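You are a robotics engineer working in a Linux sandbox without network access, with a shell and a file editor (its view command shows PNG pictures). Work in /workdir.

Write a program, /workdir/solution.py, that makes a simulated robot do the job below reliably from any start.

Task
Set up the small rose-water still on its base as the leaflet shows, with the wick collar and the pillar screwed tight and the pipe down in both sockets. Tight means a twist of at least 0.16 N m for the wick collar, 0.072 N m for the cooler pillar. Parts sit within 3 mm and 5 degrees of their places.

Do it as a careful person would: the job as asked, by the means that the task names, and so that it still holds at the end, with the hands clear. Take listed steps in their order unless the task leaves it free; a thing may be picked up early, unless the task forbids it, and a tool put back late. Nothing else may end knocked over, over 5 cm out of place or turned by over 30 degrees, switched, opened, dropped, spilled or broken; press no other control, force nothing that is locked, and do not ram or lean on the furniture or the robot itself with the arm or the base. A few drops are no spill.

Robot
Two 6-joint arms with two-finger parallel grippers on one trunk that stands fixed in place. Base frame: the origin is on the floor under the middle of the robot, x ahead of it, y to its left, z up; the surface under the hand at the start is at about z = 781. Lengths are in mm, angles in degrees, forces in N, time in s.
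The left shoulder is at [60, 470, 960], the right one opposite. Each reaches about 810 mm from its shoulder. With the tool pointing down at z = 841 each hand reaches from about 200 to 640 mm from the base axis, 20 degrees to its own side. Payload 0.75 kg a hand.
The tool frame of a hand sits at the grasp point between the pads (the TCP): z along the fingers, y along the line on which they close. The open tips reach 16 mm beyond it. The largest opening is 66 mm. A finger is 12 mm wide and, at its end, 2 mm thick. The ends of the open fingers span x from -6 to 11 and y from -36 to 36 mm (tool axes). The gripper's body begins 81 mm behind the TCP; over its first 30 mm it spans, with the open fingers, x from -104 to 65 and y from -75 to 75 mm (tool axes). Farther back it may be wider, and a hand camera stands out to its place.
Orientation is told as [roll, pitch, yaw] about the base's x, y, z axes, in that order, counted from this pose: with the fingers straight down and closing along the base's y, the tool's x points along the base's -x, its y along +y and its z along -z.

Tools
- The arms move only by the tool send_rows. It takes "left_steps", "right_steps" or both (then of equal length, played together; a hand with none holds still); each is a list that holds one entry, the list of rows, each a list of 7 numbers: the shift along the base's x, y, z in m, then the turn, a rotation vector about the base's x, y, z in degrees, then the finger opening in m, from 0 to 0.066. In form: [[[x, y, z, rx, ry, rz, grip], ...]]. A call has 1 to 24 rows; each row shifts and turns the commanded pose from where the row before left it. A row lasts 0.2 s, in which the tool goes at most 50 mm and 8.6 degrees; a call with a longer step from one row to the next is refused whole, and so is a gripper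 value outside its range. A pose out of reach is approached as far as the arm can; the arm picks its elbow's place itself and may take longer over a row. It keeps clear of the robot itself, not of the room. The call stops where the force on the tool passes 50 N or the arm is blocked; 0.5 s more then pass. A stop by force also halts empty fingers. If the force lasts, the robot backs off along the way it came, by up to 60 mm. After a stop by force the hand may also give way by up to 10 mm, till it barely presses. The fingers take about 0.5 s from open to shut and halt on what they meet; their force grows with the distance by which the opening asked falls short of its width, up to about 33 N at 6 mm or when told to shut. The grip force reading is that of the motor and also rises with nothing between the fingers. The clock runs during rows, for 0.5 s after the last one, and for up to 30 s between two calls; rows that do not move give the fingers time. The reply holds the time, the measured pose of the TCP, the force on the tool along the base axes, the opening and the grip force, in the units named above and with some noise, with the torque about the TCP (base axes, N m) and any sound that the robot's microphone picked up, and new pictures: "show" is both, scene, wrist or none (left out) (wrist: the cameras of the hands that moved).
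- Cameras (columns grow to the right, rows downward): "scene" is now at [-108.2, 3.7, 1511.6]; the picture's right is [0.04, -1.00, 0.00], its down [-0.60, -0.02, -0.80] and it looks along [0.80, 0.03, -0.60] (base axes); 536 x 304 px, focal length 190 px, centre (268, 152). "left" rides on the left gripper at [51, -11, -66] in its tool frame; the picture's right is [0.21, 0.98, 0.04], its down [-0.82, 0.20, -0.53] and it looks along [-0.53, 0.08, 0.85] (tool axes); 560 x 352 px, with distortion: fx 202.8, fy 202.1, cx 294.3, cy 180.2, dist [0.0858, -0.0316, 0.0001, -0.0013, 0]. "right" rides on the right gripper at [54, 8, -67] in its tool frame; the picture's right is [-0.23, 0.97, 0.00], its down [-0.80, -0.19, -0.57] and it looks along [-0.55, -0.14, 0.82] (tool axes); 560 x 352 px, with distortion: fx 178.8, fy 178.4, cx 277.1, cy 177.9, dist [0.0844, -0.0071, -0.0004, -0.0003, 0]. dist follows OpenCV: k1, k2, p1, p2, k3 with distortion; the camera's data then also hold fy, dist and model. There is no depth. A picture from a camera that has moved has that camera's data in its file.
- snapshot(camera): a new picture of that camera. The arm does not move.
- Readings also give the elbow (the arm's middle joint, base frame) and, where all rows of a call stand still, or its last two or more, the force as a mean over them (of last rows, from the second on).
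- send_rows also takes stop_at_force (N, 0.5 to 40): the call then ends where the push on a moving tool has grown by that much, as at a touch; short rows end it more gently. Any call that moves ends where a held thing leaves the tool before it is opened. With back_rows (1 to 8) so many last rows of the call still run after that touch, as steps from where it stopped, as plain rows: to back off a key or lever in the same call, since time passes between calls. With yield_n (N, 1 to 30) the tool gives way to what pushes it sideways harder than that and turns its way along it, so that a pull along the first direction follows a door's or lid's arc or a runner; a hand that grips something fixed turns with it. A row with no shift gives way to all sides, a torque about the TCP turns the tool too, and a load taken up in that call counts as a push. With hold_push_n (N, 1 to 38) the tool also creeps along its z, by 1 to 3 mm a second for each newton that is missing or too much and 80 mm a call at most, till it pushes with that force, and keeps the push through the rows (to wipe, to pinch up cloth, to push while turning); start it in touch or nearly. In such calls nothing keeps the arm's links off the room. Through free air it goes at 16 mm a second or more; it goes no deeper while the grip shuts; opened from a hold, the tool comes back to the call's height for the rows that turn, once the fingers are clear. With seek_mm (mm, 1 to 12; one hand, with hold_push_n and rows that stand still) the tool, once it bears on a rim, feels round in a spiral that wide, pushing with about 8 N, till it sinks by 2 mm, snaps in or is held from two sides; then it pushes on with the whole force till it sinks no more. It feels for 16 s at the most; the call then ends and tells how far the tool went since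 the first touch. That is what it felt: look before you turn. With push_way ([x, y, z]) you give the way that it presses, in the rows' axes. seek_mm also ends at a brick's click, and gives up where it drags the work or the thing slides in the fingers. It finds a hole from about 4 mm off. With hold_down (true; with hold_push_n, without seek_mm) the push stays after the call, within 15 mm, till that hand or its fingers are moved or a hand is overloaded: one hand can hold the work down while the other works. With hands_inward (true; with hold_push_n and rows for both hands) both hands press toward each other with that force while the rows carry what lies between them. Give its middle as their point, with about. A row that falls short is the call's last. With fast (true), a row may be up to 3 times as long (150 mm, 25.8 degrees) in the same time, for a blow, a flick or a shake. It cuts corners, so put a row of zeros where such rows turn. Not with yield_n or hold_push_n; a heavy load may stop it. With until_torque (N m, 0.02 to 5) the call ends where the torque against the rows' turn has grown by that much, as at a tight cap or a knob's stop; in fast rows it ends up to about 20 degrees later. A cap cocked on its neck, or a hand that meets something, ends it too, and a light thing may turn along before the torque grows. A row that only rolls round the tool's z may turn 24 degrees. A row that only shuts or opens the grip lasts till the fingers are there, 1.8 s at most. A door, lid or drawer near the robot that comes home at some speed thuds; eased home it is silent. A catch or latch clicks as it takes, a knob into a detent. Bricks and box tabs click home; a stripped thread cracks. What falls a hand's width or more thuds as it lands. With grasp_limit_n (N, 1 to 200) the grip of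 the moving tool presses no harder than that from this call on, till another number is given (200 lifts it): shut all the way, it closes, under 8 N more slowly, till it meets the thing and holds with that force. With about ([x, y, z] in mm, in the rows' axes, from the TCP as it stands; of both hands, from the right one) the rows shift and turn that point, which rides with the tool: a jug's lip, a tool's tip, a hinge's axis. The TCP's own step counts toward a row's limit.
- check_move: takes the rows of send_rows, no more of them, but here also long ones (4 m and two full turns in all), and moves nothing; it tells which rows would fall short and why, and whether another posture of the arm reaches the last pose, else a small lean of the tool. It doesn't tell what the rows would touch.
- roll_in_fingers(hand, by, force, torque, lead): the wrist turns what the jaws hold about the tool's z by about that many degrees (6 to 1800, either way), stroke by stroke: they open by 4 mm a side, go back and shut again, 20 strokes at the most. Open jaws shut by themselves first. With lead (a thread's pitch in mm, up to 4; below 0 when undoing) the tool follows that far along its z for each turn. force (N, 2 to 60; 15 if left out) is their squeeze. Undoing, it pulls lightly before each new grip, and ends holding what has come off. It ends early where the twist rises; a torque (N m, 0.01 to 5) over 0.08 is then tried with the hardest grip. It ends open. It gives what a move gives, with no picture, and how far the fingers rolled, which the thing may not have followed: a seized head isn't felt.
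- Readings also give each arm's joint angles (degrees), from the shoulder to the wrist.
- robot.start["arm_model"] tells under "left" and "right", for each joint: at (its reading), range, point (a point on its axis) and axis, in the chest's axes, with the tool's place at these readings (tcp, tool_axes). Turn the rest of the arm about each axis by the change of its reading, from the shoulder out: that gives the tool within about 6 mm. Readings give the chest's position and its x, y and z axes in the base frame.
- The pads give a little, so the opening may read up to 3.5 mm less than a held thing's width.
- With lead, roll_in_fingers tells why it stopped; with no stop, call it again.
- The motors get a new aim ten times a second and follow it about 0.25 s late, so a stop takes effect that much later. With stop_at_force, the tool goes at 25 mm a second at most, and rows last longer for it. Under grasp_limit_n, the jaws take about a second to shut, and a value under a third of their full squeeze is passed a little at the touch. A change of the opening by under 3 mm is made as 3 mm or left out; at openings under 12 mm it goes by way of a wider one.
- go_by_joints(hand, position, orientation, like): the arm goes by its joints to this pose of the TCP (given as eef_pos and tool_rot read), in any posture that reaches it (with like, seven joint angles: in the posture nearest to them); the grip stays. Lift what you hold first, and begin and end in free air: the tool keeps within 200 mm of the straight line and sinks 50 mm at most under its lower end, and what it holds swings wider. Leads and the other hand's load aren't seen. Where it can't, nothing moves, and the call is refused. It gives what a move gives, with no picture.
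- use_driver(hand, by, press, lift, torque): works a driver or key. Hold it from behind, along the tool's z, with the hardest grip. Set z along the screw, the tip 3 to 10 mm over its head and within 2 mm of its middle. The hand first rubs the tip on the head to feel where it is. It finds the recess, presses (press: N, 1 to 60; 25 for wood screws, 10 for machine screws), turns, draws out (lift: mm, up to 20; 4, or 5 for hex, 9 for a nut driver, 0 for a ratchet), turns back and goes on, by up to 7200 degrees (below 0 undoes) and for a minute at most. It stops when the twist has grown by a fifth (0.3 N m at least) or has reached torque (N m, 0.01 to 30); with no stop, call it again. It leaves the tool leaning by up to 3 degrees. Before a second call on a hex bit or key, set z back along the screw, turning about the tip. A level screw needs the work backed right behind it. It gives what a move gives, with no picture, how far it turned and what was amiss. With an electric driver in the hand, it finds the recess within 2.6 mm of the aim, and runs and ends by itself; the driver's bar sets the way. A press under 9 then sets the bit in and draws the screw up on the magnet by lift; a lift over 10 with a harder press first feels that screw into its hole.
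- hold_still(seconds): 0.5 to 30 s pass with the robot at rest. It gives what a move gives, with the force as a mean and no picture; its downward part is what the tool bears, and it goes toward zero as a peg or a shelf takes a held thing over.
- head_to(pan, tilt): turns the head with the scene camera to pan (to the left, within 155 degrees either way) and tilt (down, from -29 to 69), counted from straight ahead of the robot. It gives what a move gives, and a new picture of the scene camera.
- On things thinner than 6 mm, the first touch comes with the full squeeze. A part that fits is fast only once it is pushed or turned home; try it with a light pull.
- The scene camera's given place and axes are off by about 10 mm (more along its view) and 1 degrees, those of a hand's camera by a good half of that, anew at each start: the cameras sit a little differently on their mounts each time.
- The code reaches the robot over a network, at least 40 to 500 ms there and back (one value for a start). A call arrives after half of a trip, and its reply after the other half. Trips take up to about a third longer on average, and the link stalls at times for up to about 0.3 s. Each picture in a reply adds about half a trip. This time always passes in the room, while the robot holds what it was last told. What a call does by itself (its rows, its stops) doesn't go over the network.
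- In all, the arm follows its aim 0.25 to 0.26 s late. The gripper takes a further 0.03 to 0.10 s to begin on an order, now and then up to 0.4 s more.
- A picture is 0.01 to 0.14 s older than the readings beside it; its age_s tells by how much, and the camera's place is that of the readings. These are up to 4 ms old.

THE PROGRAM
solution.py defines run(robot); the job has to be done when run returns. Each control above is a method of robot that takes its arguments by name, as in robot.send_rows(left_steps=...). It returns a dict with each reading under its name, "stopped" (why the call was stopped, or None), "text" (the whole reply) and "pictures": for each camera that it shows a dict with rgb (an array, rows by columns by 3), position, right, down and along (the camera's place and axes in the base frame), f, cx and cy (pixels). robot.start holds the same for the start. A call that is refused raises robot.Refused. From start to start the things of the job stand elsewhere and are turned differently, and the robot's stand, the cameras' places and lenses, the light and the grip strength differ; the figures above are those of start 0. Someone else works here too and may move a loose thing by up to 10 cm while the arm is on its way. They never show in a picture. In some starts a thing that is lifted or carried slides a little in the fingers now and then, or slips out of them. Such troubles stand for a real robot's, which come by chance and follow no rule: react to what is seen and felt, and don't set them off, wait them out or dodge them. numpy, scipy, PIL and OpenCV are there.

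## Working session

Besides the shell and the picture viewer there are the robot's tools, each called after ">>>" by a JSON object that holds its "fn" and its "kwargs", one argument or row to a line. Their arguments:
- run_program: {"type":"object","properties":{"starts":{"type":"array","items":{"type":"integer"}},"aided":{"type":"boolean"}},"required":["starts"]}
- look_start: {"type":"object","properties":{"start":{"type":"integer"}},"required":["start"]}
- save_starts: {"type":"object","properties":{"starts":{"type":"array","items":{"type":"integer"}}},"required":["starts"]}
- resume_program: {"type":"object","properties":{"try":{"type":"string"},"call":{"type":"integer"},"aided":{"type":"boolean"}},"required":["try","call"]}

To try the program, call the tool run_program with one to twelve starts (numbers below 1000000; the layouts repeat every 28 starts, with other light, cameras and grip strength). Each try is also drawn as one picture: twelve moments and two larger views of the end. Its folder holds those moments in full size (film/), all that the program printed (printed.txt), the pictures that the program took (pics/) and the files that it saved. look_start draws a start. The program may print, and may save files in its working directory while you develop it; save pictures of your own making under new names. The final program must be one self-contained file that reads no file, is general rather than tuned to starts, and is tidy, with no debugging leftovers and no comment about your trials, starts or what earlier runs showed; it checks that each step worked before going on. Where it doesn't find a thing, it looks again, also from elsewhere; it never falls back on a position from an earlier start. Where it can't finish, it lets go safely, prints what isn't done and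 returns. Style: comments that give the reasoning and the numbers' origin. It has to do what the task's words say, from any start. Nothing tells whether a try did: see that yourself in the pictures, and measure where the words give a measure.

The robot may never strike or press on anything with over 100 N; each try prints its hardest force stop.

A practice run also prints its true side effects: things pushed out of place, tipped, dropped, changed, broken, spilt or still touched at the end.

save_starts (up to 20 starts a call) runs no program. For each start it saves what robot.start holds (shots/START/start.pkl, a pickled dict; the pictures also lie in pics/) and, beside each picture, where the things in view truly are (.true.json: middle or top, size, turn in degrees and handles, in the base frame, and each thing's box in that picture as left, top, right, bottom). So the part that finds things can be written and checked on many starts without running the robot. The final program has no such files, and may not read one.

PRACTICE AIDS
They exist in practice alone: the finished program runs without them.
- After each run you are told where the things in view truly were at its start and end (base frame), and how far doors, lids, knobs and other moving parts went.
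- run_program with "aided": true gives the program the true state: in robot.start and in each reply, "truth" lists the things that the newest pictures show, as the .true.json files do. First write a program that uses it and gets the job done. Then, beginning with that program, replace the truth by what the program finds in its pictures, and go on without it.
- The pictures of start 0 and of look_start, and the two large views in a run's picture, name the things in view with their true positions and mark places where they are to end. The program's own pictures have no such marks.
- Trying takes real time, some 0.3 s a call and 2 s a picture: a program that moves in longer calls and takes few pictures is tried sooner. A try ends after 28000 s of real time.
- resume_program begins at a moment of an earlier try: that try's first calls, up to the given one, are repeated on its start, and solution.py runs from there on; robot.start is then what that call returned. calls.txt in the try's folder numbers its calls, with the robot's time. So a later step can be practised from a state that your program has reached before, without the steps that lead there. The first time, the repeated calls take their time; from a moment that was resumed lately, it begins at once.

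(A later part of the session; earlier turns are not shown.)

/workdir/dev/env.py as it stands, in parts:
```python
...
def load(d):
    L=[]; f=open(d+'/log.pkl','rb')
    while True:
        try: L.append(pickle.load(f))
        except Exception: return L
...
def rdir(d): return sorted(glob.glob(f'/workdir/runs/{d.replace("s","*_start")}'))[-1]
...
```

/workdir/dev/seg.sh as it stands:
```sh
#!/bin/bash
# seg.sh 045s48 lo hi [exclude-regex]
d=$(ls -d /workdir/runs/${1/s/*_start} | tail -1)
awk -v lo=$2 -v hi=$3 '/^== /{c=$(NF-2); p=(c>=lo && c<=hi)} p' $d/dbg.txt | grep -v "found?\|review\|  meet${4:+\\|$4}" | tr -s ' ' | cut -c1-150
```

```bash
cd /workdir && dev/seg.sh 055s226 448 800 | cut -c1-170 | grep -v "^ *above\|^ *down" | head -120
```

```text
== seat pot call 448 t 796.8
pot 57.7 [('right', 55, 65)]
 check pot 0.69 614 [ 2.9 3.4 0.7 0. -0.9 0. ]
 check pot 0.64 396 [-0. -0.4 0.8 0.1 0. -0. ]
 approach [-0.6 0.3 -1.3 -0.2 0.1 0. ] [-9.3, -5.5, 4.4]
 grip 55.0 55.3 32.6
FAIL stall
FAIL stall
 inhand pot 0.6 356 [ 0.1 -0.3 -0.6 -0.1 -0.2 -0.2]
 inhand pot 0.65 346 [ 0.5 -0.5 -0.4 -0.1 0.3 -0.3]
 TRUE 477 pot [314.7 -46.9 -50.3] yaw 9 tilt 1 base 542,48,-74
pot 153.0 [('right', 55, 75)]
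 check pot 0.58 312 [-0.2 1. 0.4 0. 0. 0. ]
 check pot 0.63 396 [ 0. -0.9 0.5 0. 0. 0. ]
 approach [ 0.8 -0.5 0.9 -0.7 -0.3 0.1] [-14.3, -3.2, 2.9]
 grip 54.5 55.3 33.2
FAIL stall
 inhand pot 0.53 391 [ 0.2 -0.4 -0.3 0.1 -0.3 -0.2]
 vantage [-31. -95. 66.] 0.0 0.0
FAIL pot stopped in row 11 (right hand): the arm was blocked; the commanded pose is now the measured one 506
== recover pot call 506 t 887.4
 inhand pot 0.53 388 [ 0.1 0.6 0.8 -0. -0.8 0.2]
FAIL pot stopped in row 8 (right hand): the arm was blocked; the commanded pose is now the measured one 508
== recover pot call 508 t 890.1
 inhand pot 0.55 389 [-0. 0.1 0.7 0. -0.5 0.1]
FAIL pot stopped in row 6 (right hand): the arm was blocked; the commanded pose is now the measured one 510
== recover pot call 510 t 892.3
FAIL stall
 inhand pot 0.55 362 [-1.9 -1. 10.9 3. -8.8 0.3]
 inhand pot 0.62 359 [-2. -0.1 2.2 0.2 -2.4 0. ]
 check base 0.94 277 [-0.1 -0.2 0.1 -0. 0. 0.5]
 check base 1.0 135 [-0.1 0.1 -0. 0. -0. -0.3]
 check base 0.95 192 [ 0.6 -1.4 -0.1 0. -0. -0.2]
 sight pot 0.74 3164 [ 0.5 -2.5 -1.2 1. 0.8 -0. ]
 TRUE 527 pot [325.2 -86.4 -24.3] yaw 18 tilt 3 base 542,48,-74
 TRUE 532 pot [321.6 -84.3 -49.3] yaw 18 tilt 1 base 542,48,-74
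== seat pot call 591 t 1030.3
pot 22.0 [('right', 55, 60)]
 check pot 0.74 626 [-1.1 0.6 1.4 -0. -0. -0. ]
 check pot 0.75 662 [-0.1 0.9 -0.3 0.2 0. -0. ]
 approach [-0. -0.3 -0.8 -0.7 -0.2 0.1] [2.8, -1.2, 2.5]
 grip 55.3 55.3 33.2
FAIL stall
 inhand pot 0.75 362 [ 0.1 -0.3 -0.7 0.2 0.3 -0.1]
 inhand pot 0.69 362 [-0.1 -0.7 0.1 0.3 -0.3 -0.3]
 TRUE 615 pot [322.2 -96.9 -51.3] yaw 14 tilt 1 base 542,48,-74
pot 151.2 [('right', 55, 75)]
 check pot 0.76 308 [ 1.7 -0.7 -1.1 -0. 0. -0. ]
 check pot 0.69 412 [-0.3 -1.4 0.1 -0. 0. -0. ]
 approach [ 0.1 0.4 0.2 0.9 0.2 -0.5] [-1.1, -0.7, 2.8]
 grip 55.7 55.3 32.7
 inhand pot 0.7 422 [ 0.5 -0.4 -1.6 -0. 0.4 -0.1]
 vantage [-48. -73. 4.] 0.0 0.0
FAIL pot stopped in row 5 (right hand): the force on the tool passed its limit at 50 N (the readings are from after the stop); the commanded pose is n
== recover pot call 640 t 1103.8
 inhand pot 0.73 405 [-0.7 0.3 1.1 -0.2 -1.3 0.5]
 inhand pot 0.53 393 [-1.1 0.7 3.3 -0. -2.2 0.5]
 check base 0.56 2091 [-0.1 -0.6 0.1 -0.2 -0. -0.2]
 check base 0.71 2856 [-0.1 0.1 0.4 -0. 0.1 0.4]
 check base 0.94 511 [-0.4 0.4 -0.2 0.1 0. -0. ]
 sight pot 0.67 3107 [-1. -2.2 -0.1 2. -1.5 0. ]
 TRUE 657 pot [130.6 -21.2 -34.3] yaw 129 tilt 2 base 542,48,-74
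 TRUE 662 pot [130.2 -19. -51.3] yaw 129 tilt 1 base 542,48,-74
== seat pot call 718 t 1249.2
pot 40.4 [('right', 55, 65)]
 check pot 0.83 603 [ 0.2 -0.2 1. 0.2 -0.1 -0. ]
 check pot 0.6 407 [-0.1 0.3 0.5 0.1 0.1 0. ]
 approach [-0.2 -0.6 -0.5 -0.2 0. 0.1] [-9.0, -7.9, 5.1]
 grip 54.6 55.3 32.9
FAIL stall
FAIL stall
 inhand pot 0.61 357 [-0.3 -0.7 2.1 0.1 -1.1 -0.3]
 inhand pot 0.62 360 [-0.2 -0.6 0.6 0.2 0.1 -0.4]
 TRUE 746 pot [312.8 -93.2 -51.3] yaw -179 tilt 2 base 542,48,-74
pot 153.3 [('right', 55, 75)]
 check pot 0.66 321 [ 4.8 -4.6 -2.7 0.4 0.1 0. ]
 check pot 0.7 375 [-1.5 1. 0.5 -0. -0. -0. ]
 approach [-0.4 0.9 -0.2 0.6 0.4 -0.6] [1.2, 2.5, 2.9]
 grip 54.8 55.3 33.3
 inhand pot 0.48 426 [ 2. -0.2 -2.4 0. 1.6 -0.1]
 vantage [-42. -82. 59.] 0.0 0.0
 inhand pot 0.54 373 [ -3.4 -1.7 14.6 1.7 -12.3 -1.8]
 check base 0.0 0 [0. 0. 0. 0. 0. 0.]
 bearer ring [ 0. 0. -0. -0. -0. 0.]
 inhand pot 0.65 371 [-0.6 1. 1. -0.4 -1.7 0.6]
 check base 0.0 0 [0. 0. 0. 0. 0. 0.]
 bearer ring [ 0. 0. -0. -0. -0. 0.]
 check base 0.73 1863 [ 0. -0.6 -0.1 0.1 -0. 0.1]
 check base 0.71 1240 [-0.3 0. 0.3 -0. -0. 0.2]
 check base 0.84 2068 [ 0.6 1. 0. -0.1 -0. -0.2]
 sight pot 0.6 2619 [ 1.9 -2.9 0.8 1.3 -0.2 -0.1]
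 TRUE 786 pot [ 1. -1.7 17.7] yaw -61 tilt 3 base 542,48,-74
 near pot [0. 0.] [ 0. 0. 0. 0. -0. -0.]
 near ring [0. 0.] [ 0. -0. 0. -0. -0. -0.]
 spot [199, 192, 180] off [ 1.3 -1.5 18. 1.4 2.1 40.6]
 TRUE 791 pot [-2.6 0.3 5.7] yaw -61 tilt 0 base 542,48,-74
 check base 0.0 0 [0. 0. 0. 0. 0. 0.]
 check base 0.9 1082 [ 4. -4.2 0.7 0.1 0.1 0.1]
 verify pot 0.66 1428 [1. 0.6 0.5]
 TRUE 799 pot [-0.7 -0.2 0.7] yaw -61 tilt 0 base 542,48,-74
== seat basket call 799 t 1401.7
basket 0.1 [('right', 11, 15)]
 check basket 0.69 726 [ 0.1 -0.6 0.4 -0. -0. 0. ]
 check basket 0.63 756 [-0. 0.1 -0.2 -0. -0. 0. ]
 approach [-0.3 -0.4 -0.7 0.1 0.1 -0.1] [1.2, 0.3, 3.5]
 grip 10.3 11.1 33.2
 inhand basket 0.68 603 [-0.5 -0.1 -0.3 -0. -0.9 0. ]
 inhand basket 0.71 604 [ 0.1 0.2 -0.2 -0.3 -0.2 0.1]
 TRUE 814 basket [ 82.3 -135.3 -104.4] yaw -145 tilt 1 base 542,48,-74
basket 0.4 [('left', 11, 25)]
 check basket 0.72 695 [-0.5 -1.1 0.2 -0.1 -0. -0. ]
 check basket 0.7 762 [ 0. -0.5 0. -0.1 -0. -0. ]
 approach [0.8 0.1 0.4 0.9 0.5 0.1] [-7.8, 11.5, 2.0]
 grip 10.3 11.1 33.4
 inhand basket 0.69 715 [-0.2 -0.7 -0.1 0.4 -0.8 -0.3]
 vantage [-48. -35. 11.] 0.5 1.0
 inhand basket 0.7 715 [-0. 0.3 0.1 -0.1 0.4 0.1]
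 check base 0.83 1384 [-2.9 1.3 0.3 0.1 -0. 0.1]
 bearer pot [-0. 0. 0. 0. 0. -0.]
 inhand basket 0.72 717 [ 0.4 -0.4 0.1 0.1 0. -0.2]
```

```bash
cd /workdir/dev && python3 - <<'E'
from env import *
L=load(rdir('055s234'))
for i in list(range(55,64))+[81,82,83,84]:
    n,a,r=L[i]
    print(i,n,r.get('right_eef_pos'),r.get('right_tool_rot'),r.get('right_finger_gap'),r.get('right_grip_force'),r.get('stopped'))
E
cat ../src/b_rig.py
```

```text
55 send_rows [409.6, -210.3, 822.3] [4.5, -18.9, 64.0] 42.9 0.1 None
56 send_rows [410.4, -209.9, 820.1] [4.4, -19.1, 64.1] 42.9 0.0 None
57 send_rows [410.7, -209.8, 819.8] [4.4, -19.1, 64.0] 29.1 32.7 None
58 send_rows [410.1, -210.4, 845.5] [4.2, -19.1, 64.0] 6.4 33.1 stopped in row 6 (right hand): the held thing left the tool; the commanded pose is now the measured one
59 send_rows [359.2, -467.1, 1140.2] [-0.6, -17.8, 0.4] 6.4 33.3 None
60 go_by_joints [355.3, -469.8, 1135.9] [-0.1, -17.4, -0.1] 6.4 33.0 None
61 send_rows [355.1, -469.8, 1135.4] [0.0, -17.3, -0.1] 6.4 33.1 None
62 snapshot None None None None None
63 send_rows [355.1, -469.7, 1135.4] [0.0, -17.3, -0.1] 6.4 33.4 None
81 send_rows [355.1, -469.8, 1135.4] [0.0, -17.3, -0.1] 6.4 32.9 None
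82 snapshot None None None None None
83 send_rows [355.1, -469.8, 1135.4] [0.0, -17.3, -0.1] 6.4 33.1 None
84 send_rows [420.0, -169.1, 1086.6] [6.2, 15.2, -29.0] 65.6 0.1 None
# ======================================================================================
# Driving the arms
# ======================================================================================

FULL_OPENING = 66.0
PAD = np.array([2.5, 0.0, 16.0])      # the middle of the fingertips, in the tool frame


class Failure(Exception):
    """A step did not work out."""


class NoPlan(Failure):
    """A move was not begun, as there is no room for it."""


class Arm:
    def __init__(self, rig, hand):
        self.rig, self.hand = rig, hand
        self.errors = np.zeros(len(ERROR_SPREAD))
        self.load, self.load_width = None, 0.0    # the thing in the fingers, and their gap on it
        self.unsure = False            # whether the load may lie otherwise in the fingers than is thought
        self.view = None               # the last picture of the hand's camera
        self.adrift = True             # whether `aim` is only a guess, as it is at first and after a stop
        self.update()
        self.aim = self.q              # the joint angles that the motors are told
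        self.wanted = self.q           # where the joints are meant to be
        self.drag = np.full(6, 0.5)    # for the three big joints: 0 after a move down in angle, 1 after one up
        self.trim = np.zeros((2, 6))   # what the last moves have shown beyond lag(), for either way
        self.opening = FULL_OPENING

    def reading(self, name):
        return self.rig.reply[f"{self.hand}_{name}"]

    def update(self):
        self.q = read_joints(self.hand, self.rig.reply)
        self.tool = true_tool(self.hand, self.errors, self.q)

    @property
    def frame(self):
        return self.tool

    @property
    def hold(self):
        """The tool's pose in the frame of its load."""
        return inverse(self.load.frame) @ self.tool

    @property
    def pinch(self):
        """The point of its load about which that turns between the pads. The pipe also rolls about its sleeve."""
        point = self.hold[:3] @ [*PAD - 8 * UP, 1] / self.load.scale
        return np.array([point[0], 0, PIPE_HEIGHT]) if self.load.name == "pipe" else point

    def goes_with(self, other):
        return self is other

    @property
    def gap(self):
        return self.reading("finger_gap")

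    @property
    def still_holds(self):
        return self.gap > 0.5 * self.load_width - 0.8

    @property
    def other(self):
        return next(arm for arm in self.rig.arms.values() if arm is not self)

    def joints_for(self, tool):
        return joints_for(self.hand, self.errors, tool)

    def lag(self, q):
        """Degrees by which the big joints stop beyond their aim, as measured. The shoulder's friction grows
        with the arm's lever: it is 3 degrees (30 mm) when a stretched arm rises."""
        lever = norm((forward(self.hand, q)[1] - shoulder(self.hand))[:2])
        falling, rising = self.trim + [[0.09, 0.0056 * lever, 0.55, 0, 0, 0], [-0.09, 0.0025 * (lever - 350), 0.15, 0, 0, 0]]
        return falling + self.drag * (rising - falling)

    def anchor(self, q):
        """Rows are relative; this absolute move tells where the commanded pose is."""
        goal = forward(self.hand, q)[2]
        angles = Rotation.from_matrix(goal[:3, :3] @ TOOL_DOWN).as_euler("xyz", degrees=True)
        self.rig.call("go_by_joints", hand=self.hand, position=goal[:3, 3].tolist(), orientation=angles.tolist(),
                      like=np.insert(q, 2, 0).tolist())
        self.aim, self.wanted, self.adrift = q, self.q, False
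        self.trim *= 0

    def aims(self, path):
        """Motor aims that lead the joints along a path."""
        # A tiny move is not worth turning the shoulder's friction round.
        rate = [12, 5 * (np.abs(path[:, 1] - self.wanted[1]).max() > 0.25 or self.drag[1] < 1), 5, 0, 0, 0]
        aims = []
        for q in path:
            self.drag = np.clip(self.drag + (q - self.wanted) * rate, 0, 1)
            self.wanted = q
            aims.append(q - self.lag(q))
        return aims

    def follow(self, path, focus, **options):
        """Whatever the point `focus` of the tool ends off its path goes into the trim for the next move."""
        self.rig.play({self: self.aims(path)}, **options)
        if focus is not None:
            shift = ((forward(self.hand, self.q)[2] - forward(self.hand, self.wanted)[2]) @ pose(focus))[:3, 3]
            jac = jacobian(self.hand, self.wanted, pose(focus))[:3]
            miss = np.linalg.solve(jac.T @ jac + 0.5 * np.eye(6), jac.T @ shift)
            self.trim = np.clip(self.trim + np.minimum([2 - 2 * self.drag, 2 * self.drag], 1) * miss, -1.5, 1.5)
            self.wanted = self.wanted + miss

    def trace(self, tools, focus=None, **options):
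        """Lead the tool through these poses, as nearly as the joints' ranges allow."""
        path = np.unwrap(np.vstack([self.wanted, self.joints_for(tools)]), period=360, axis=0)[1:].clip(*JOINT_RANGE)
        if norm(difference(true_tool(self.hand, self.errors, path), tools)).max() > 20:
            raise Failure(f"a move would leave the {self.hand} arm's reach")
        self.follow(path, focus, **options)

    def glide(self, goal, step=10, focus=PAD / 2):
        """Go straight to a pose, `step` mm to a row."""
        start = true_tool(self.hand, self.errors, self.wanted)
        way = difference(goal, start)
        share = np.linspace(0, 1, int(max(norm(way[:3]) / step, norm(way[3:]) / 4)) + 2)[1:, None]
        self.trace(pose(start[:3, 3] + share * way[:3], turn(share * way[3:]) @ start[:3, :3]), focus)

    def sweep(self, stations, speed=1.0):
        """Joint angles, one set to a row, straight from station to station, with a soft start and stop."""
        stations = np.vstack([self.wanted, stations])
        fine = np.vstack([np.linspace(a, b, 30) for a, b in zip(stations, stations[1:])])
        steps = difference(*(forward(self.hand, part)[2] for part in (fine[1:], fine[:-1])))
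        rows = np.cumsum(np.r_[0, np.maximum(norm(steps[:, :3]) / 40, norm(steps[:, 3:]) / 7.5) / speed + 1e-6])
        count = int(rows[-1]) + 3
        pace = np.minimum(np.minimum(np.arange(count), np.arange(count)[::-1]) + 1, 3)
        return np.array([np.interp(np.cumsum(pace) / pace.sum() * rows[-1], rows, joint) for joint in fine.T]).T

    def grip(self, opening, **options):
        self.opening = float(np.clip(opening, 0, FULL_OPENING))
        self.rig.play({self: [self.aim]}, rest=1, **options)


class Rig:
    def __init__(self, robot):
        self.robot, self.reply = robot, robot.start
        self.arms = {hand: Arm(self, hand) for hand in HANDS}

    def call(self, control, **arguments):
        try:
            self.reply = {**self.reply, "pictures": {}, "heard": "", **getattr(self.robot, control)(**arguments)}
        except self.robot.Refused as refusal:
            raise Failure(f"{control} was refused: {refusal}") from refusal
        for arm in self.arms.values():
            arm.update()
        return self.reply

    def views(self):
        views = [View(name, self.reply) for name in self.reply["pictures"]]
        for view in views:
            if view.name in HANDS:
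                view.tool, view.frame = view.placed(self.arms[view.name].errors)
                self.arms[view.name].view, other = view, self.arms[view.name].other
                view.other_arm = arm_balls(other, other.q, HAND_BALLS)
        return views

    def snapshot(self, camera):
        self.call("snapshot", camera=camera)
        return self.views()[0]

    def play(self, paths, rest=0, show=None, **options):
        """Send lists of joint aims as rows; a shorter list waits at its end."""
        length = max(len(path) for path in paths.values()) + rest
        rows = {}
        for arm, path in paths.items():
            frames = forward(arm.hand, np.vstack([arm.aim, *path] + [path[-1]] * (length - len(path))))[2]
            rows[arm], arm.aim = difference(frames[1:], frames[:-1]), path[-1]
        # A row may span 50 mm and 8.6 degrees; longer ones are cut up.
        cuts = 1 + np.max([np.maximum(norm(r[:, :3]) / 49, norm(r[:, 3:]) / 8.5) for r in rows.values()], 0).astype(int)
        for arm, steps in rows.items():
            steps = np.repeat(steps / cuts[:, None], cuts, 0)
            rows[arm] = np.c_[steps[:, :3] / 1000, steps[:, 3:], np.full(len(steps), arm.opening / 1000)].tolist()
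        for first in range(0, cuts.sum(), 24):
            pictures = {"show": show} if show and first + 24 >= cuts.sum() else {}
            self.call("send_rows", **{arm.hand + "_steps": [rows[arm][first:first + 24]] for arm in rows},
                      **pictures, **options)
            for arm in paths:
                arm.adrift |= "out of reach" in self.reply["text"]
            if trouble := self.trouble():
                for arm in paths:
                    arm.aim, arm.wanted, arm.adrift = arm.q, arm.q, True
                raise Failure(trouble)

    def trouble(self):
        for arm in self.arms.values():
            if arm.load and not arm.still_holds:
                return f"the {arm.load.name} has slipped out of the fingers"
        # A wrist that lets go while it is twisted is also reported so, but it is short by degrees only.
        if "out of reach" in self.reply["text"] and "short by 0.0 mm" not in self.reply["text"]:
            return "a pose was out of reach"
        if "thud" in str(self.reply["heard"]):
            return "something was heard to fall"
        return self.reply["stopped"]
```

```bash
cd /workdir && cat src/d_shapes.py
```

```text
# ======================================================================================
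# The shapes of the parts
# ======================================================================================

def lathe(profile, frame=np.eye(4), sides=32):
    """Rings of points round the z axis of a frame. The profile lists (radius, height) from the foot up the
    outside and down the inside; a name in it gives the material from the point before it on."""
    rings, materials, material = [], [], None
    for entry in profile:
        if isinstance(entry, str):
            material = entry
        else:
            rings.append(about(2, (np.arange(sides) + 0.5) * 360 / sides) @ [entry[0], 0, entry[1]])
            materials.append(material)
    return transform(frame, np.array(rings)), materials[1:]


def block(material, low, high):
    size = np.subtract(high, low)
    frame = pose(np.add(low, high) / 2, np.diag(size * [0.5 ** 0.5, 0.5 ** 0.5, 0.5]))
    return lathe([material, (0, -1), (1, -1), (1, 1), (0, 1)], frame, 4)


def bent_tube(material, radius, half_span, height, bend, ends):
    """An arch in the x-z plane, with its two legs ending at these heights."""
    frames = [pose([side * (half_span - bend), 0, height - bend], about(1, angle + 45 * side + 45)) @ pose([-bend, 0, 0])
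              for side in (-1, 1) for angle in range(0, 91, 18)]
    frames = [pose([-half_span, 0, ends[0]])] + frames + [pose([half_span, 0, ends[1]], about(1, 180))]
    return np.vstack([lathe([(radius, 0)], frame, 16)[0] for frame in frames]), [material] * (len(frames) - 1)


def hidden(eye, points, triangles):
    """Which points lie behind any of these triangles."""
    a, b, c = (triangles - eye).transpose(1, 0, 2)
    planes = np.stack([np.cross(b, c), np.cross(c, a), np.cross(a, b)])
    volume = (a * planes[0]).sum(1)
    planes = (planes[:, volume < -1e-3] / volume[volume < -1e-3, None]).astype(np.float32)
    # A point is drawn a little toward the eye, so that its own faces do not hide it.
    shares = planes @ (points - eye - 2.5 * unit(points - eye)).T.astype(np.float32)
    return ((shares.min(0) >= 0) & (shares.sum(0) > 1)).any(0)


class Shape:
    """Triangles, points on the faces, and points on the edges between faces, with the normals on both sides."""

    def __init__(self, *pieces):
        triangles, edges, skin = [], [], []
        for rings, materials in pieces:
            paint = 1 + np.unique(materials, return_inverse=True)[1][:, None, None]
            ahead = np.roll(rings, -1, 1)
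            corners = rings[:-1], ahead[:-1], ahead[1:], rings[1:]
            normal = unit(np.cross(corners[2] - corners[0], corners[3] - corners[1]))
            face = np.concatenate([normal, np.broadcast_to(paint, normal[..., :1].shape)], -1)
            padded = np.concatenate([face[:1] * [1, 1, 1, -1], face, face[-1:] * [1, 1, 1, -1]])
            edges += [np.concatenate([rings, ahead, padded[:-1], padded[1:]], -1).reshape(-1, 14),
                      np.concatenate([rings[:-1], rings[1:], np.roll(face, 1, 1), face], -1).reshape(-1, 14)]
            triangles += [np.stack([corners[0], corners[k], corners[k + 1]], -2).reshape(-1, 3, 3) for k in (1, 2)]
            for a, b, c, d in zip(*(corner.reshape(-1, 3) for corner in corners)):
                grid = np.meshgrid(spaced(norm(b + c - a - d) / 2, 3), spaced(norm(d - a), 3))
                u, v = (share.reshape(-1, 1) for share in grid)
                skin.append((a + u * (b - a)) * (1 - v) + (d + u * (c - d)) * v)
        self.triangles, self.skin, edges = np.vstack(triangles), np.vstack(skin), np.vstack(edges)
        edges = edges[norm(edges[:, 3:6] - edges[:, :3]) > 0.05]
        shares = [spaced(length, 2.5) for length in norm(edges[:, 3:6] - edges[:, :3])]
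        counts = np.array([len(share) for share in shares])
        edges = np.repeat(edges, counts, 0)
        self.edge = edges[:, :3] + np.concatenate(shares)[:, None] * (edges[:, 3:6] - edges[:, :3])
        self.edge_step = (edges[:, 3:6] - edges[:, :3]) / np.repeat(counts, counts)[:, None]
        self.sides = edges[:, 6:9], edges[:, 10:13]
        # A crease or a change of material shows from any side; a gentle bend only where it is the skyline.
        self.sharp = (angle_between(*self.sides) > 38) | (edges[:, 9] != edges[:, 13])
        self.middle = (self.edge.min(0) + self.edge.max(0)) / 2
        self.radius = norm(self.edge - self.middle).max()
        self.round = len(pieces) == 1

    def outline(self, eye):
        """The edge points that show from an eye, unless something hides them, and the step from each to the next."""
        first, second = (((eye - self.edge) * normal).sum(1) > 0 for normal in self.sides)
        shows = (first != second) | (first & self.sharp)
        return self.edge[shows], self.edge_step[shows]

    @lru_cache(maxsize=None)
    def sketch(self, x, y, z, octave):
        """64 points spread evenly over the outline as seen from this direction and 2 ** octave mm away, each
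        followed by its neighbour along the edge. Every leading part of them is spread evenly too."""
        way = unit(np.array([x, y, z], float))
        eye = self.middle + 2.0 ** octave * way
        points, steps = self.outline(eye)
        length = np.cumsum(norm(np.cross(steps, way)))
        golden = (np.arange(200) * 0.618034 + way.sum()) % 1
        some = np.searchsorted(length, golden * length[-1])
        some = some[np.argsort(hidden(eye, points[some], self.triangles), kind="stable")[:64]]
        return np.stack([points[some], points[some] + unit(steps[some])], 1).astype(np.float32)


def spaced(length, step):
    count = int(length / step) + 1
    return (np.arange(count) + 0.5) / count


# Sizes are measured from close pictures of the kit. A kit as a whole may be some percent larger or smaller.
BOARD_TOP, BASE_TOP, BASE_HALF = 22.0, 20.0, np.array([159, 81.5])
BURNER_WELL, BOTTLE_WELL, STUD = (-72.3, 0.0), (91.3, 0.0), (91.3, 56.2)
EYE = np.array([0.0, 56.2, 27.3])      # the lower mouth of the drum's eye
PIPE_HALF_SPAN, PIPE_HEIGHT, PIPE_STEP = 81.8, 74.0, 26.0
SHAPES = {
    "base": Shape(
        block("walnut", (*-BASE_HALF, 4), (*BASE_HALF, BASE_TOP)),
        block("label", (-2, -70, BASE_TOP), (80, -52.4, BASE_TOP + 0.4)),
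        lathe(["brass", (54.1, 0), (54.1, 8.2), (52, 8.2), (50.1, 5), (50.1, 0)], pose([*BURNER_WELL, BASE_TOP])),
        lathe(["white", (29.1, 0.7), (26.3, 0.7)], pose([*BURNER_WELL, BASE_TOP])),
        lathe(["white", (24.3, 0.7), (21.3, 0.7)], pose([*BOTTLE_WELL, BASE_TOP])),
        lathe(["brass", (2.7, 0), (2.7, 12.6), (0, 12.6)], pose([*STUD, BASE_TOP]), 12)),
    "burner": Shape(lathe(["brass", (0, 0), (25, 0), (25, 22.2), (22.8, 24.8), (9.9, 25.7), (9.9, 35), (7.5, 35),
                           (7.5, 27), (0, 27)])),
    "collar": Shape(lathe(["steel", (0, 11), (10, 11), (10, 0), (14.3, 0), (14.3, 13), (3.9, 15.2), (3.9, 20.7),
                           (2.8, 20.7), "white", (2.8, 25.5), (0, 25.5)])),
    "ring": Shape(lathe(["iron", (45, 0), (48.7, 0), (48.7, 68.3), (45, 68.3), (45, 0)])),
    "pot": Shape(lathe(["copper", (0, 0), (42.6, 0), (42.6, 7.6), (49.9, 7.6), (53.7, 21.7), (55.5, 33.2), "brass",
                        (55.5, 34.6), "copper", (50, 47), (43.5, 57), (31, 64.6), (28.2, 67.2), (28.2, 84.6),
                        (25.4, 84.6), "steel", (24.6, 67), "dark", (21.2, 67), (0, 20)])),
    "basket": Shape(lathe(["steel", (0, 0), (18.1, 0), (20.7, 3.4), (20.7, 29), (23.7, 29), (23.7, 31.9), (20.2, 31.9),
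                           "petal", (19, 28.5), (2.3, 26.4), "steel", (2.3, 46), (5.6, 46), (5.6, 58.8), (0, 58.8)])),
    "head": Shape(lathe(["copper", (0, 0), (22.7, 0), (22.7, 9.6), (29.8, 9.6), (29.8, 11.6), (25, 11.6), (34.3, 23.1),
                         (37.6, 31), (37.5, 35), (35, 40), (22.7, 52.3), (10.7, 63.6), "brass", (10.7, 80.8),
                         (7.7, 80.8), (5.5, 77.4), "dark", (5.5, 62), (0, 62)])),
    "pillar": Shape(lathe(["brass", (0, 0), (8.3, 0), (8.3, 8.1), "walnut", (8.3, 123.5), "brass", (8.3, 131),
                           "walnut", (4.6, 131), (4.6, 158.5), (2.7, 161.7), (0, 161.7)], sides=20)),
    "bottle": Shape(lathe(["glass", (0, 0), (20, 0), (20, 16.8), "white", (20, 36.7), "glass", (20, 44.7), (16.2, 52.6),
                           (9.8, 59.5), (9.8, 66), (11.2, 74.5), (7.8, 74.5), (7.8, 59.5)])),
    "funnel": Shape(lathe(["brass", (3.4, 0), (4.2, 0), (5.9, 5.9), (5.9, 15.6), (9.7, 15.6), (20.7, 30.4), (20.7, 39.7),
                           (20.2, 39.7), (20.2, 30.6), (5.3, 17), "dark", (3.4, 0)])),
    "drum": Shape(
        lathe(["brass", (0, 0), (3.5, 0), (3.5, 13.3), "copper", (28, 13.3), (28, 18.3), "brass", (28, 20.1), "copper",
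               (28, 61.7), "brass", (28, 63.5), "copper", (28, 69), (10.7, 71.5), "brass", (10.7, 86.8), (7.6, 86.8),
               (5.5, 83.7), "dark", (5.5, 68), (0, 68)]),
        lathe(["brass", (4.9, 0), (9.4, 0), (9.4, 27), (4.9, 27), "dark", (4.9, 0)], pose(EYE), 20),
        block("brass", (-2, 28, 32), (2, 47, 50))),
    "pipe": Shape(
        bent_tube("copper", 4.7, PIPE_HALF_SPAN, PIPE_HEIGHT, 22, (PIPE_STEP, 0)),
        lathe(["leather", (4.7, -24.3), (8.7, -24.3), (8.7, 24.3), (4.7, 24.3)], pose([0, 0, PIPE_HEIGHT], about(1, 90)), 20)),
    # On the board the pipe's ends differ only in this: the short leg stands in a post, the long one is bare.
    "pipe ends": Shape(lathe(["pine", (9.3, 17.5), (9.3, 44), (5.5, 44)], pose([-PIPE_HALF_SPAN, 0, 0])),
                       lathe(["copper", (4.7, 17.5), (4.7, 44)], pose([PIPE_HALF_SPAN, 0, 0]))),
    # In the air they differ by this stretch of the long leg.
    "pipe tip": Shape(lathe(["copper", (0, 0), (4.7, 0), (4.7, PIPE_STEP - 3)], pose([PIPE_HALF_SPAN, 0, 0]))),
    # Only its knob tells a basket in the pot from the rings of an empty neck.
    "basket knob": Shape(lathe(["steel", (2.3, 34), (2.3, 46), (5.6, 46), (5.6, 58.8), (0, 58.8)])),
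}
```

```bash
cd /workdir && grep -l "slipped out\|held thing left" runs/*/printed.txt | while read f; do d=$(dirname $f); echo "$d $(ls $d/log.pkl 2>/dev/null)"; grep "slipped out\|held thing left" $f | cut -c1-150; done
```

```text
runs/034_start13 
Starting over with the burner: the burner has slipped out of the fingers.
Starting over with the collar: stopped in row 11 (left hand): the held thing left the tool; the commanded pose is now the measured one.
Starting over with the collar: stopped in row 15 (left hand): the held thing left the tool; the commanded pose is now the measured one.
runs/034_start18 
Starting over with the burner: the burner has slipped out of the fingers.
runs/034_start3 
Starting over with the collar: stopped in row 23 (left hand): the held thing left the tool; the commanded pose is now the measured one.
Starting over with the collar: stopped in row 19 (left hand): the held thing left the tool; the commanded pose is now the measured one.
runs/039_start13 
Starting over with the pot: the pot has slipped out of the fingers.
Starting over with the drum: the drum has slipped out of the fingers.
runs/039_start18 
Starting over with the pipe: the pipe has slipped out of the fingers.
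runs/040_start14 
Starting over with the collar: the burner has slipped out of the fingers.
runs/041_start14 
Starting over with the pot: the pot has slipped out of the fingers.
runs/042_start1 
Starting over with the drum: the drum has slipped out of the fingers.
runs/042_start2 
Starting over with the pot: the pot has slipped out of the fingers.
runs/042_start22 
Starting over with the collar: the burner has slipped out of the fingers.
runs/043_start41 
Starting over with the burner: the burner has slipped out of the fingers.
runs/043_start52 
Starting over with the pipe: the pipe has slipped out of the fingers.
runs/045_start30 runs/045_start30/log.pkl
Starting over with the burner: the burner has slipped out of the fingers.
runs/045_start45 runs/045_start45/log.pkl
Starting over with the drum: the drum has slipped out of the fingers.
runs/045_start48 runs/045_start48/log.pkl
Starting over with the burner: the burner has slipped out of the fingers.
runs/045_start60 runs/045_start60/log.pkl
Starting over with the pipe: the pipe has slipped out of the fingers.
runs/045_start80 runs/045_start80/log.pkl
Starting over with the basket: the basket has slipped out of the fingers.
runs/046_start101 runs/046_start101/log.pkl
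Starting over with the bottle: the bottle has slipped out of the fingers.
runs/046_start103 runs/046_start103/log.pkl
Starting over with the basket: the basket has slipped out of the fingers.
runs/048_start101 
Starting over with the pipe: the pipe has slipped out of the fingers.
runs/049_start119 runs/049_start119/log.pkl
Starting over with the drum: the drum has slipped out of the fingers.
runs/050_start130 runs/050_start130/log.pkl
Starting over with the collar: the collar has slipped out of the fingers.
Starting over with the pot: the pot has slipped out of the fingers.
Starting over with the basket: the basket has slipped out of the fingers.
Starting over with the basket: the basket has slipped out of the fingers.
runs/051_start222 
Starting over with the collar: stopped in row 3 (right hand): the held thing left the tool; the commanded pose is now the measured one.
runs/055_start234 runs/055_start234/log.pkl
Starting over with the collar: the collar has slipped out of the fingers.
```

```bash
cd /workdir && cat src/e_fit.py
```

```text
# ======================================================================================
# Fitting shapes to the edges in pictures
# ======================================================================================

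SURE = 0.33       # the share of an outline that pictures bear out: 0.4 to 0.9 in true fits, seldom over 0.25 in false ones


class Thing:
    def __init__(self, name, frame, scale=1.0):
        self.name, self.shape, self.scale = name, SHAPES[name], scale
        self.carrier, self.local = None, frame

    @property
    def frame(self):
        return self.carrier.frame @ self.local if self.carrier else self.local

    @frame.setter
    def frame(self, frame):
        self.local = inverse(self.carrier.frame) @ frame if self.carrier else frame

    def ride_on(self, carrier):
        """From now on this thing goes where the carrier goes."""
        frame, self.carrier = self.frame, carrier
        self.frame = frame

    def goes_with(self, other):
        return self is other or bool(self.carrier and self.carrier.goes_with(other))

    @property
    def root(self):
        """The lowest thing of the stack that this one is part of."""
        return self.carrier.root if isinstance(self.carrier, Thing) else self

    def at(self, points):
        frame = self.frame
        return (self.scale * np.asarray(points, float)) @ frame[:3, :3].T + frame[:3, 3]

    @property
    def middle(self):
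        return self.at(self.shape.middle)


def edge_code(pixels, normals):
    """Place and direction of edge points in one vector; 15 degrees weigh as much as a pixel and a half."""
    return np.c_[pixels, 3 * (normals[:, 0] ** 2 - normals[:, 1] ** 2), 6 * normals[:, 0] * normals[:, 1]]


def picture_edges(rgb):
    """Ridges of the colour gradient, to a fraction of a pixel: places, normals and strengths."""
    smooth = cv2.GaussianBlur(rgb.astype(np.float32), None, 0.6)
    gx, gy = (cv2.Scharr(smooth, -1, *order, scale=1 / 32) for order in ((1, 0), (0, 1)))
    xx, xy, yy = ((a * b).mean(2) for a, b in ((gx, gx), (gx, gy), (gy, gy)))
    strength = np.sqrt((xx + yy) / 2 + np.hypot((xx - yy) / 2, xy))
    rows, columns = np.nonzero(strength > 3)
    angle = np.arctan2(2 * xy, xx - yy)[rows, columns] / 2
    normals, pixels = np.c_[np.cos(angle), np.sin(angle)], np.c_[columns, rows]
    before, here, after = (ndimage.map_coordinates(strength.T, (pixels + k * normals).T, order=1) for k in (-1, 0, 1))
    ridge = (here > before) & (here >= after)
    offset = (after - before)[ridge] / (4 * here - 2 * before - 2 * after)[ridge]
    return pixels[ridge] + offset[:, None] * normals[ridge], normals[ridge], here[ridge]


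DIRECTIONS = 12


def edge_evidence(rgb):
    """For each direction and pixel, how much nearer an edge of that direction is than chance has it there."""
    pixels, normals, strength = picture_edges(rgb)
    columns, rows = np.clip(np.rint(pixels), 0, np.array(rgb.shape[1::-1]) - 1).astype(int).T
    evidence = np.zeros((DIRECTIONS,) + rgb.shape[:2], np.float32)
    for k, layer in enumerate(evidence):
        off = wrap(2 * (heading(normals) - k * 180 / DIRECTIONS)) / 2
        layer[rows, columns] = np.minimum(strength / 10, 1) * np.exp(-(off / 20) ** 4)
        layer[:] = cv2.GaussianBlur(cv2.dilate(layer, np.ones((3, 3))), None, 0.6)
        layer -= cv2.blur(layer, (21, 21))
    return (100 * evidence).astype(np.int8)


def behind_balls(eye, points, centres, radii):
    rays, ways = points - eye, centres - eye
    nearest = np.clip(rays @ ways.T / norm(rays)[:, None] ** 2, 0, 1)[..., None] * rays[:, None]
    return (norm(nearest - ways) < radii).any(1)


def visible_outline(thing, view, others=()):
    """The edge points in sight of a thing and of what rides on it (in its own frame), their normals in the
    picture, and their lengths in pixels."""
    ends = []
    for member in (member for member in (thing, *others) if member.goes_with(thing)):
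        local, step = member.shape.outline(transform(inverse(member.frame), view.eye[None])[0] / member.scale)
        pairs = member.at(np.stack([local - step / 2, local + step / 2], 1))[view.sees(member.at(local))]
        for other in (thing, *others):
            ways = other.middle - view.eye, member.middle - view.eye
            if np.radians(angle_between(*ways)) < 1.3 * (other.shape.radius / norm(ways[0])
                                                         + member.shape.radius / norm(ways[1])):
                pairs = pairs[~hidden(view.eye, pairs.mean(1), other.at(other.shape.triangles))]
        ends.append(pairs)
    ends = np.vstack(ends)
    ends = ends[~behind_balls(view.eye, ends[:, 0], *view.other_arm)]
    along = view.pixels(ends[:, 1]) - view.pixels(ends[:, 0])
    return (transform(inverse(thing.frame), ends.mean(1)) / thing.scale, unit(along)[:, ::-1] * [1, -1],
            np.minimum(norm(along), 3))


def fit(thing, views, spread, others=(), pivot=None, axes=np.eye(3), tolerance=3.0):
    """Draw the thing's outline onto the nearest edges of the pictures. `spread` is how far its shift (3),
    its turn about the pivot (3) and its size (in percent) may be off. Returns the share of the outline that
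    the pictures bear out, and the outline's length in pixels."""
    pivot = thing.shape.middle if pivot is None else pivot
    axes = block_diag(axes, axes, 1)
    stiffness = axes * np.maximum(spread, 1e-3) ** -2.0 @ axes.T
    total, matched, length = np.zeros(7), 0, 0
    for step in range(12):
        if step % 6 == 0:
            outlines = [(view, *visible_outline(thing, view, others)) for view in views]
        width = max(0.6, tolerance * 0.75 ** step)
        normal, pull, matched, length = stiffness, -stiffness @ total, 0, 0
        for view, local, across, weight in outlines:
            points = thing.at(local)
            pixels = view.pixels(points)
            tree, strength = view.edges
            distance, index = tree.query(edge_code(pixels, across))
            slope = ((view.pixels(points + 0.1 * np.eye(3)[:, None]) - pixels) * across).sum(-1).T / 0.1
            lever = points - thing.at(pivot)
            slope = np.c_[slope, np.radians(np.cross(lever, slope)), (lever * slope).sum(1) / 100]
            trust = weight * np.minimum(strength[index] / 10, 1) / (1 + (distance / width / 1.5) ** 2) ** 2
            # Neighbouring pixels share their errors, so about ten count as one measurement.
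            weighted = slope.T * trust / (10 * width ** 2)
            normal = normal + weighted @ slope
            pull = pull + weighted @ ((tree.data[index, :2] - pixels) * across).sum(1)
            matched += weight @ ((distance < 1.6) * np.minimum(strength[index] / 6, 1))
            length += weight.sum()
        change = np.linalg.solve(normal, pull)
        total += change
        place, rot = thing.at(pivot) + change[:3], turn(change[3:6]) @ thing.frame[:3, :3]
        thing.scale *= 1 + change[6] / 100
        thing.frame = pose(place - rot @ pivot * thing.scale, rot)
    return matched / max(length, 1), length


def edge_support(view, pairs):
    """The evidence for short edges, given by their two ends in the camera's frame, and which of them are in sight."""
    pixels = view.lens(pairs)
    rows, columns = cells_of(view.free, pixels[..., 0, :])
    across = np.rint((heading(pixels[..., 1, :] - pixels[..., 0, :]) + 90) * DIRECTIONS / 180).astype(int)
    free = view.free[rows, columns]
    return view.evidence[across % DIRECTIONS, rows, columns] * free / np.float32(100), free


def likeness(thing, frames, views, count=64):
    """For each frame, the mean evidence along the outlines that the thing would show there. It is quick and
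    coarse: 0.25 to 0.5 for the true frame, and mostly under 0.15 for a chance likeness."""
    total, seen = np.zeros(len(frames)), np.zeros(len(frames))
    rots = frames[:, :3, :3]
    middles = frames[:, :3, 3] + rots @ thing.shape.middle * thing.scale
    for view in views:
        some = np.nonzero(view.sees(middles) | (norm(middles - view.eye) < 150 + thing.shape.radius))[0]
        if not len(some):
            continue
        eye = np.einsum("nij,ni->nj", rots[some], view.eye - middles[some])
        cells = np.rint(np.c_[5 * unit(eye), np.log2(np.clip(norm(eye), 100, 300))]).astype(int)
        _, first, kind = np.unique(cells @ 12 ** np.arange(4), return_index=True, return_inverse=True)
        local = np.array([thing.shape.sketch(*cell)[:count].reshape(-1, 3).T for cell in cells[first]])[kind]
        placed = (inverse(view.frame)[:3] @ frames[some]).astype(np.float32)
        points = placed[..., :3] * np.float32(thing.scale) @ local + placed[..., 3:]
        evidence, free = edge_support(view, np.swapaxes(points, 1, 2).reshape(-1, count, 2, 3))
        weight = 300 / np.maximum(norm(eye), 150)       # near views tell more
        total[some] += weight * evidence.mean(1)
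        seen[some] += weight * free.mean(1)
    return total / (seen + 0.25 * len(views) ** 0.5)    # a glimpse does not count in full


def likeliest(thing, frames, views, count, keep):
    return frames[np.argsort(-likeness(thing, frames, views, count), kind="stable")[:max(keep, 1)]]


def scattered(thing, frames, reach, pivot=None, axes=np.eye(3)):
    """These frames, each shifted (3) and turned about the pivot (3) at random within a reach."""
    steps = RANDOM.uniform(-1, 1, (len(frames), 6)) * reach
    places = frames[:, :3] @ [*thing.scale * (thing.shape.middle if pivot is None else pivot), 1]
    rots = axes @ about(0, steps[:, 3]) @ about(1, steps[:, 4]) @ about(2, steps[:, 5]) @ axes.T
    return pose(places + steps[:, :3] @ axes.T, rots) @ pose(-places) @ frames


def contenders(thing, frames, views, keep):
    """The likeliest frames, leaving out those that are within 12 mm of a better one."""
    frames, kept = likeliest(thing, likeliest(thing, frames, views, 16, 200 + 5 * keep), views, 64, len(frames)), []
    marks = thing.shape.middle + thing.shape.radius * np.array([UP, -UP, [not thing.shape.round, 0, 0]])
    while len(frames) and len(kept) < keep:
        kept.append(frames[0])
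        frames = frames[norm(transform(frames - frames[0], marks)).max(1) > 12]
    return np.array(kept)


def breed(thing, frames, views, reach, pivot=None, axes=np.eye(3)):
    """Narrow many rough frames down to a few good ones, by scattering the contenders less widely in each round."""
    for share, keep in ((1, 200), (0.7, 120), (0.45, 60), (0.3, 30), (0.2, 15), (0.12, 10)):
        frames = contenders(thing, frames, views, keep)
        brood = np.repeat(frames, 25 + 1000 // keep, 0)
        frames = np.vstack([frames, scattered(thing, brood, share * np.array(reach), pivot, axes)])
    return contenders(thing, frames, views, 6)


def merit(share, length):
    """How strongly a fit speaks for its frame, or against it. What is out of sight says nothing."""
    return length * (share - SURE)


def match(thing, views, spread, reach, others=(), pivot=None, axes=np.eye(3)):
    """As fit(), but if a frame farther off, within `reach`, fits clearly better, then that one is taken."""
    first = thing.frame
    near, near_frame = fit(thing, views, [*spread, 0], others, pivot, axes), thing.frame
    thing.frame = first
    for share, count in ((1, 400 + 2400 // len(views)), (0.3, 150)):
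        frames = scattered(thing, np.array([thing.frame] * count), share * np.array(reach), pivot, axes)
        thing.frame = likeliest(thing, np.array([thing.frame, *frames]), views, 64, 1)[0]
    if norm(thing.at(thing.shape.edge) - transform(near_frame, thing.scale * thing.shape.edge)).max() > 1.5:
        far = fit(thing, views, [*spread, 0], others, pivot, axes)
        if far[0] > near[0] + 0.04 + 25 / max(far[1], 1):      # a short outline matches by chance more easily
            return far
    thing.frame = near_frame
    return near


def match_load(arm, views, others):
    """As match(), over all the ways in which a load can slide, pivot and roll between the pads."""
    thing, before, across, gripped = arm.load, arm.load.frame, arm.tool[:3, 1], pose(arm.pinch)
    section, roll = (0, 180) if thing.name == "pipe" else (2, 0 if thing.shape.round else 12)
    reach, spread = np.array([14, 5, 25, 3, 80, roll]), [2.5, 1.5, 2.5, 1, 2.5, min(roll, 4), 0]
    count, trials = 6000, []
    # Highlights and parallel edges catch a fit. So the search sets out again and again, mostly from one of the
    # best fits so far, and each time mainly along other axes.
    for k in range(60):
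        thing.frame = RANDOM.choice([frame for _, _, frame in trials[:10]]) if k % 3 else before
        side = unit(np.cross(across, thing.frame[:3, section]))
        axes, pinch = np.c_[side, across, np.cross(side, across)], arm.pinch
        reaches = reach * RANDOM.uniform(0, 1, (count, 6)) ** RANDOM.uniform(0, 6, 6)
        frames = scattered(thing, np.array([thing.frame] * count), reaches, pinch, axes)
        for thing.frame in (thing.frame, *contenders(thing, frames, views, 5)):
            result = fit(thing, views, spread, others, pinch, axes)
            shift, twist = np.split(difference(thing.frame @ gripped, before @ gripped), 2)
            oddness = min(norm(twist), 25) + 5 * max(norm(shift) - 20, 0) + 10 * max(abs(shift @ across) - 4, 0)
            trials.append((merit(*result) - oddness, result, thing.frame))
        trials.sort(key=lambda trial: -trial[0])
    _, result, thing.frame = trials[0]
    return result
```

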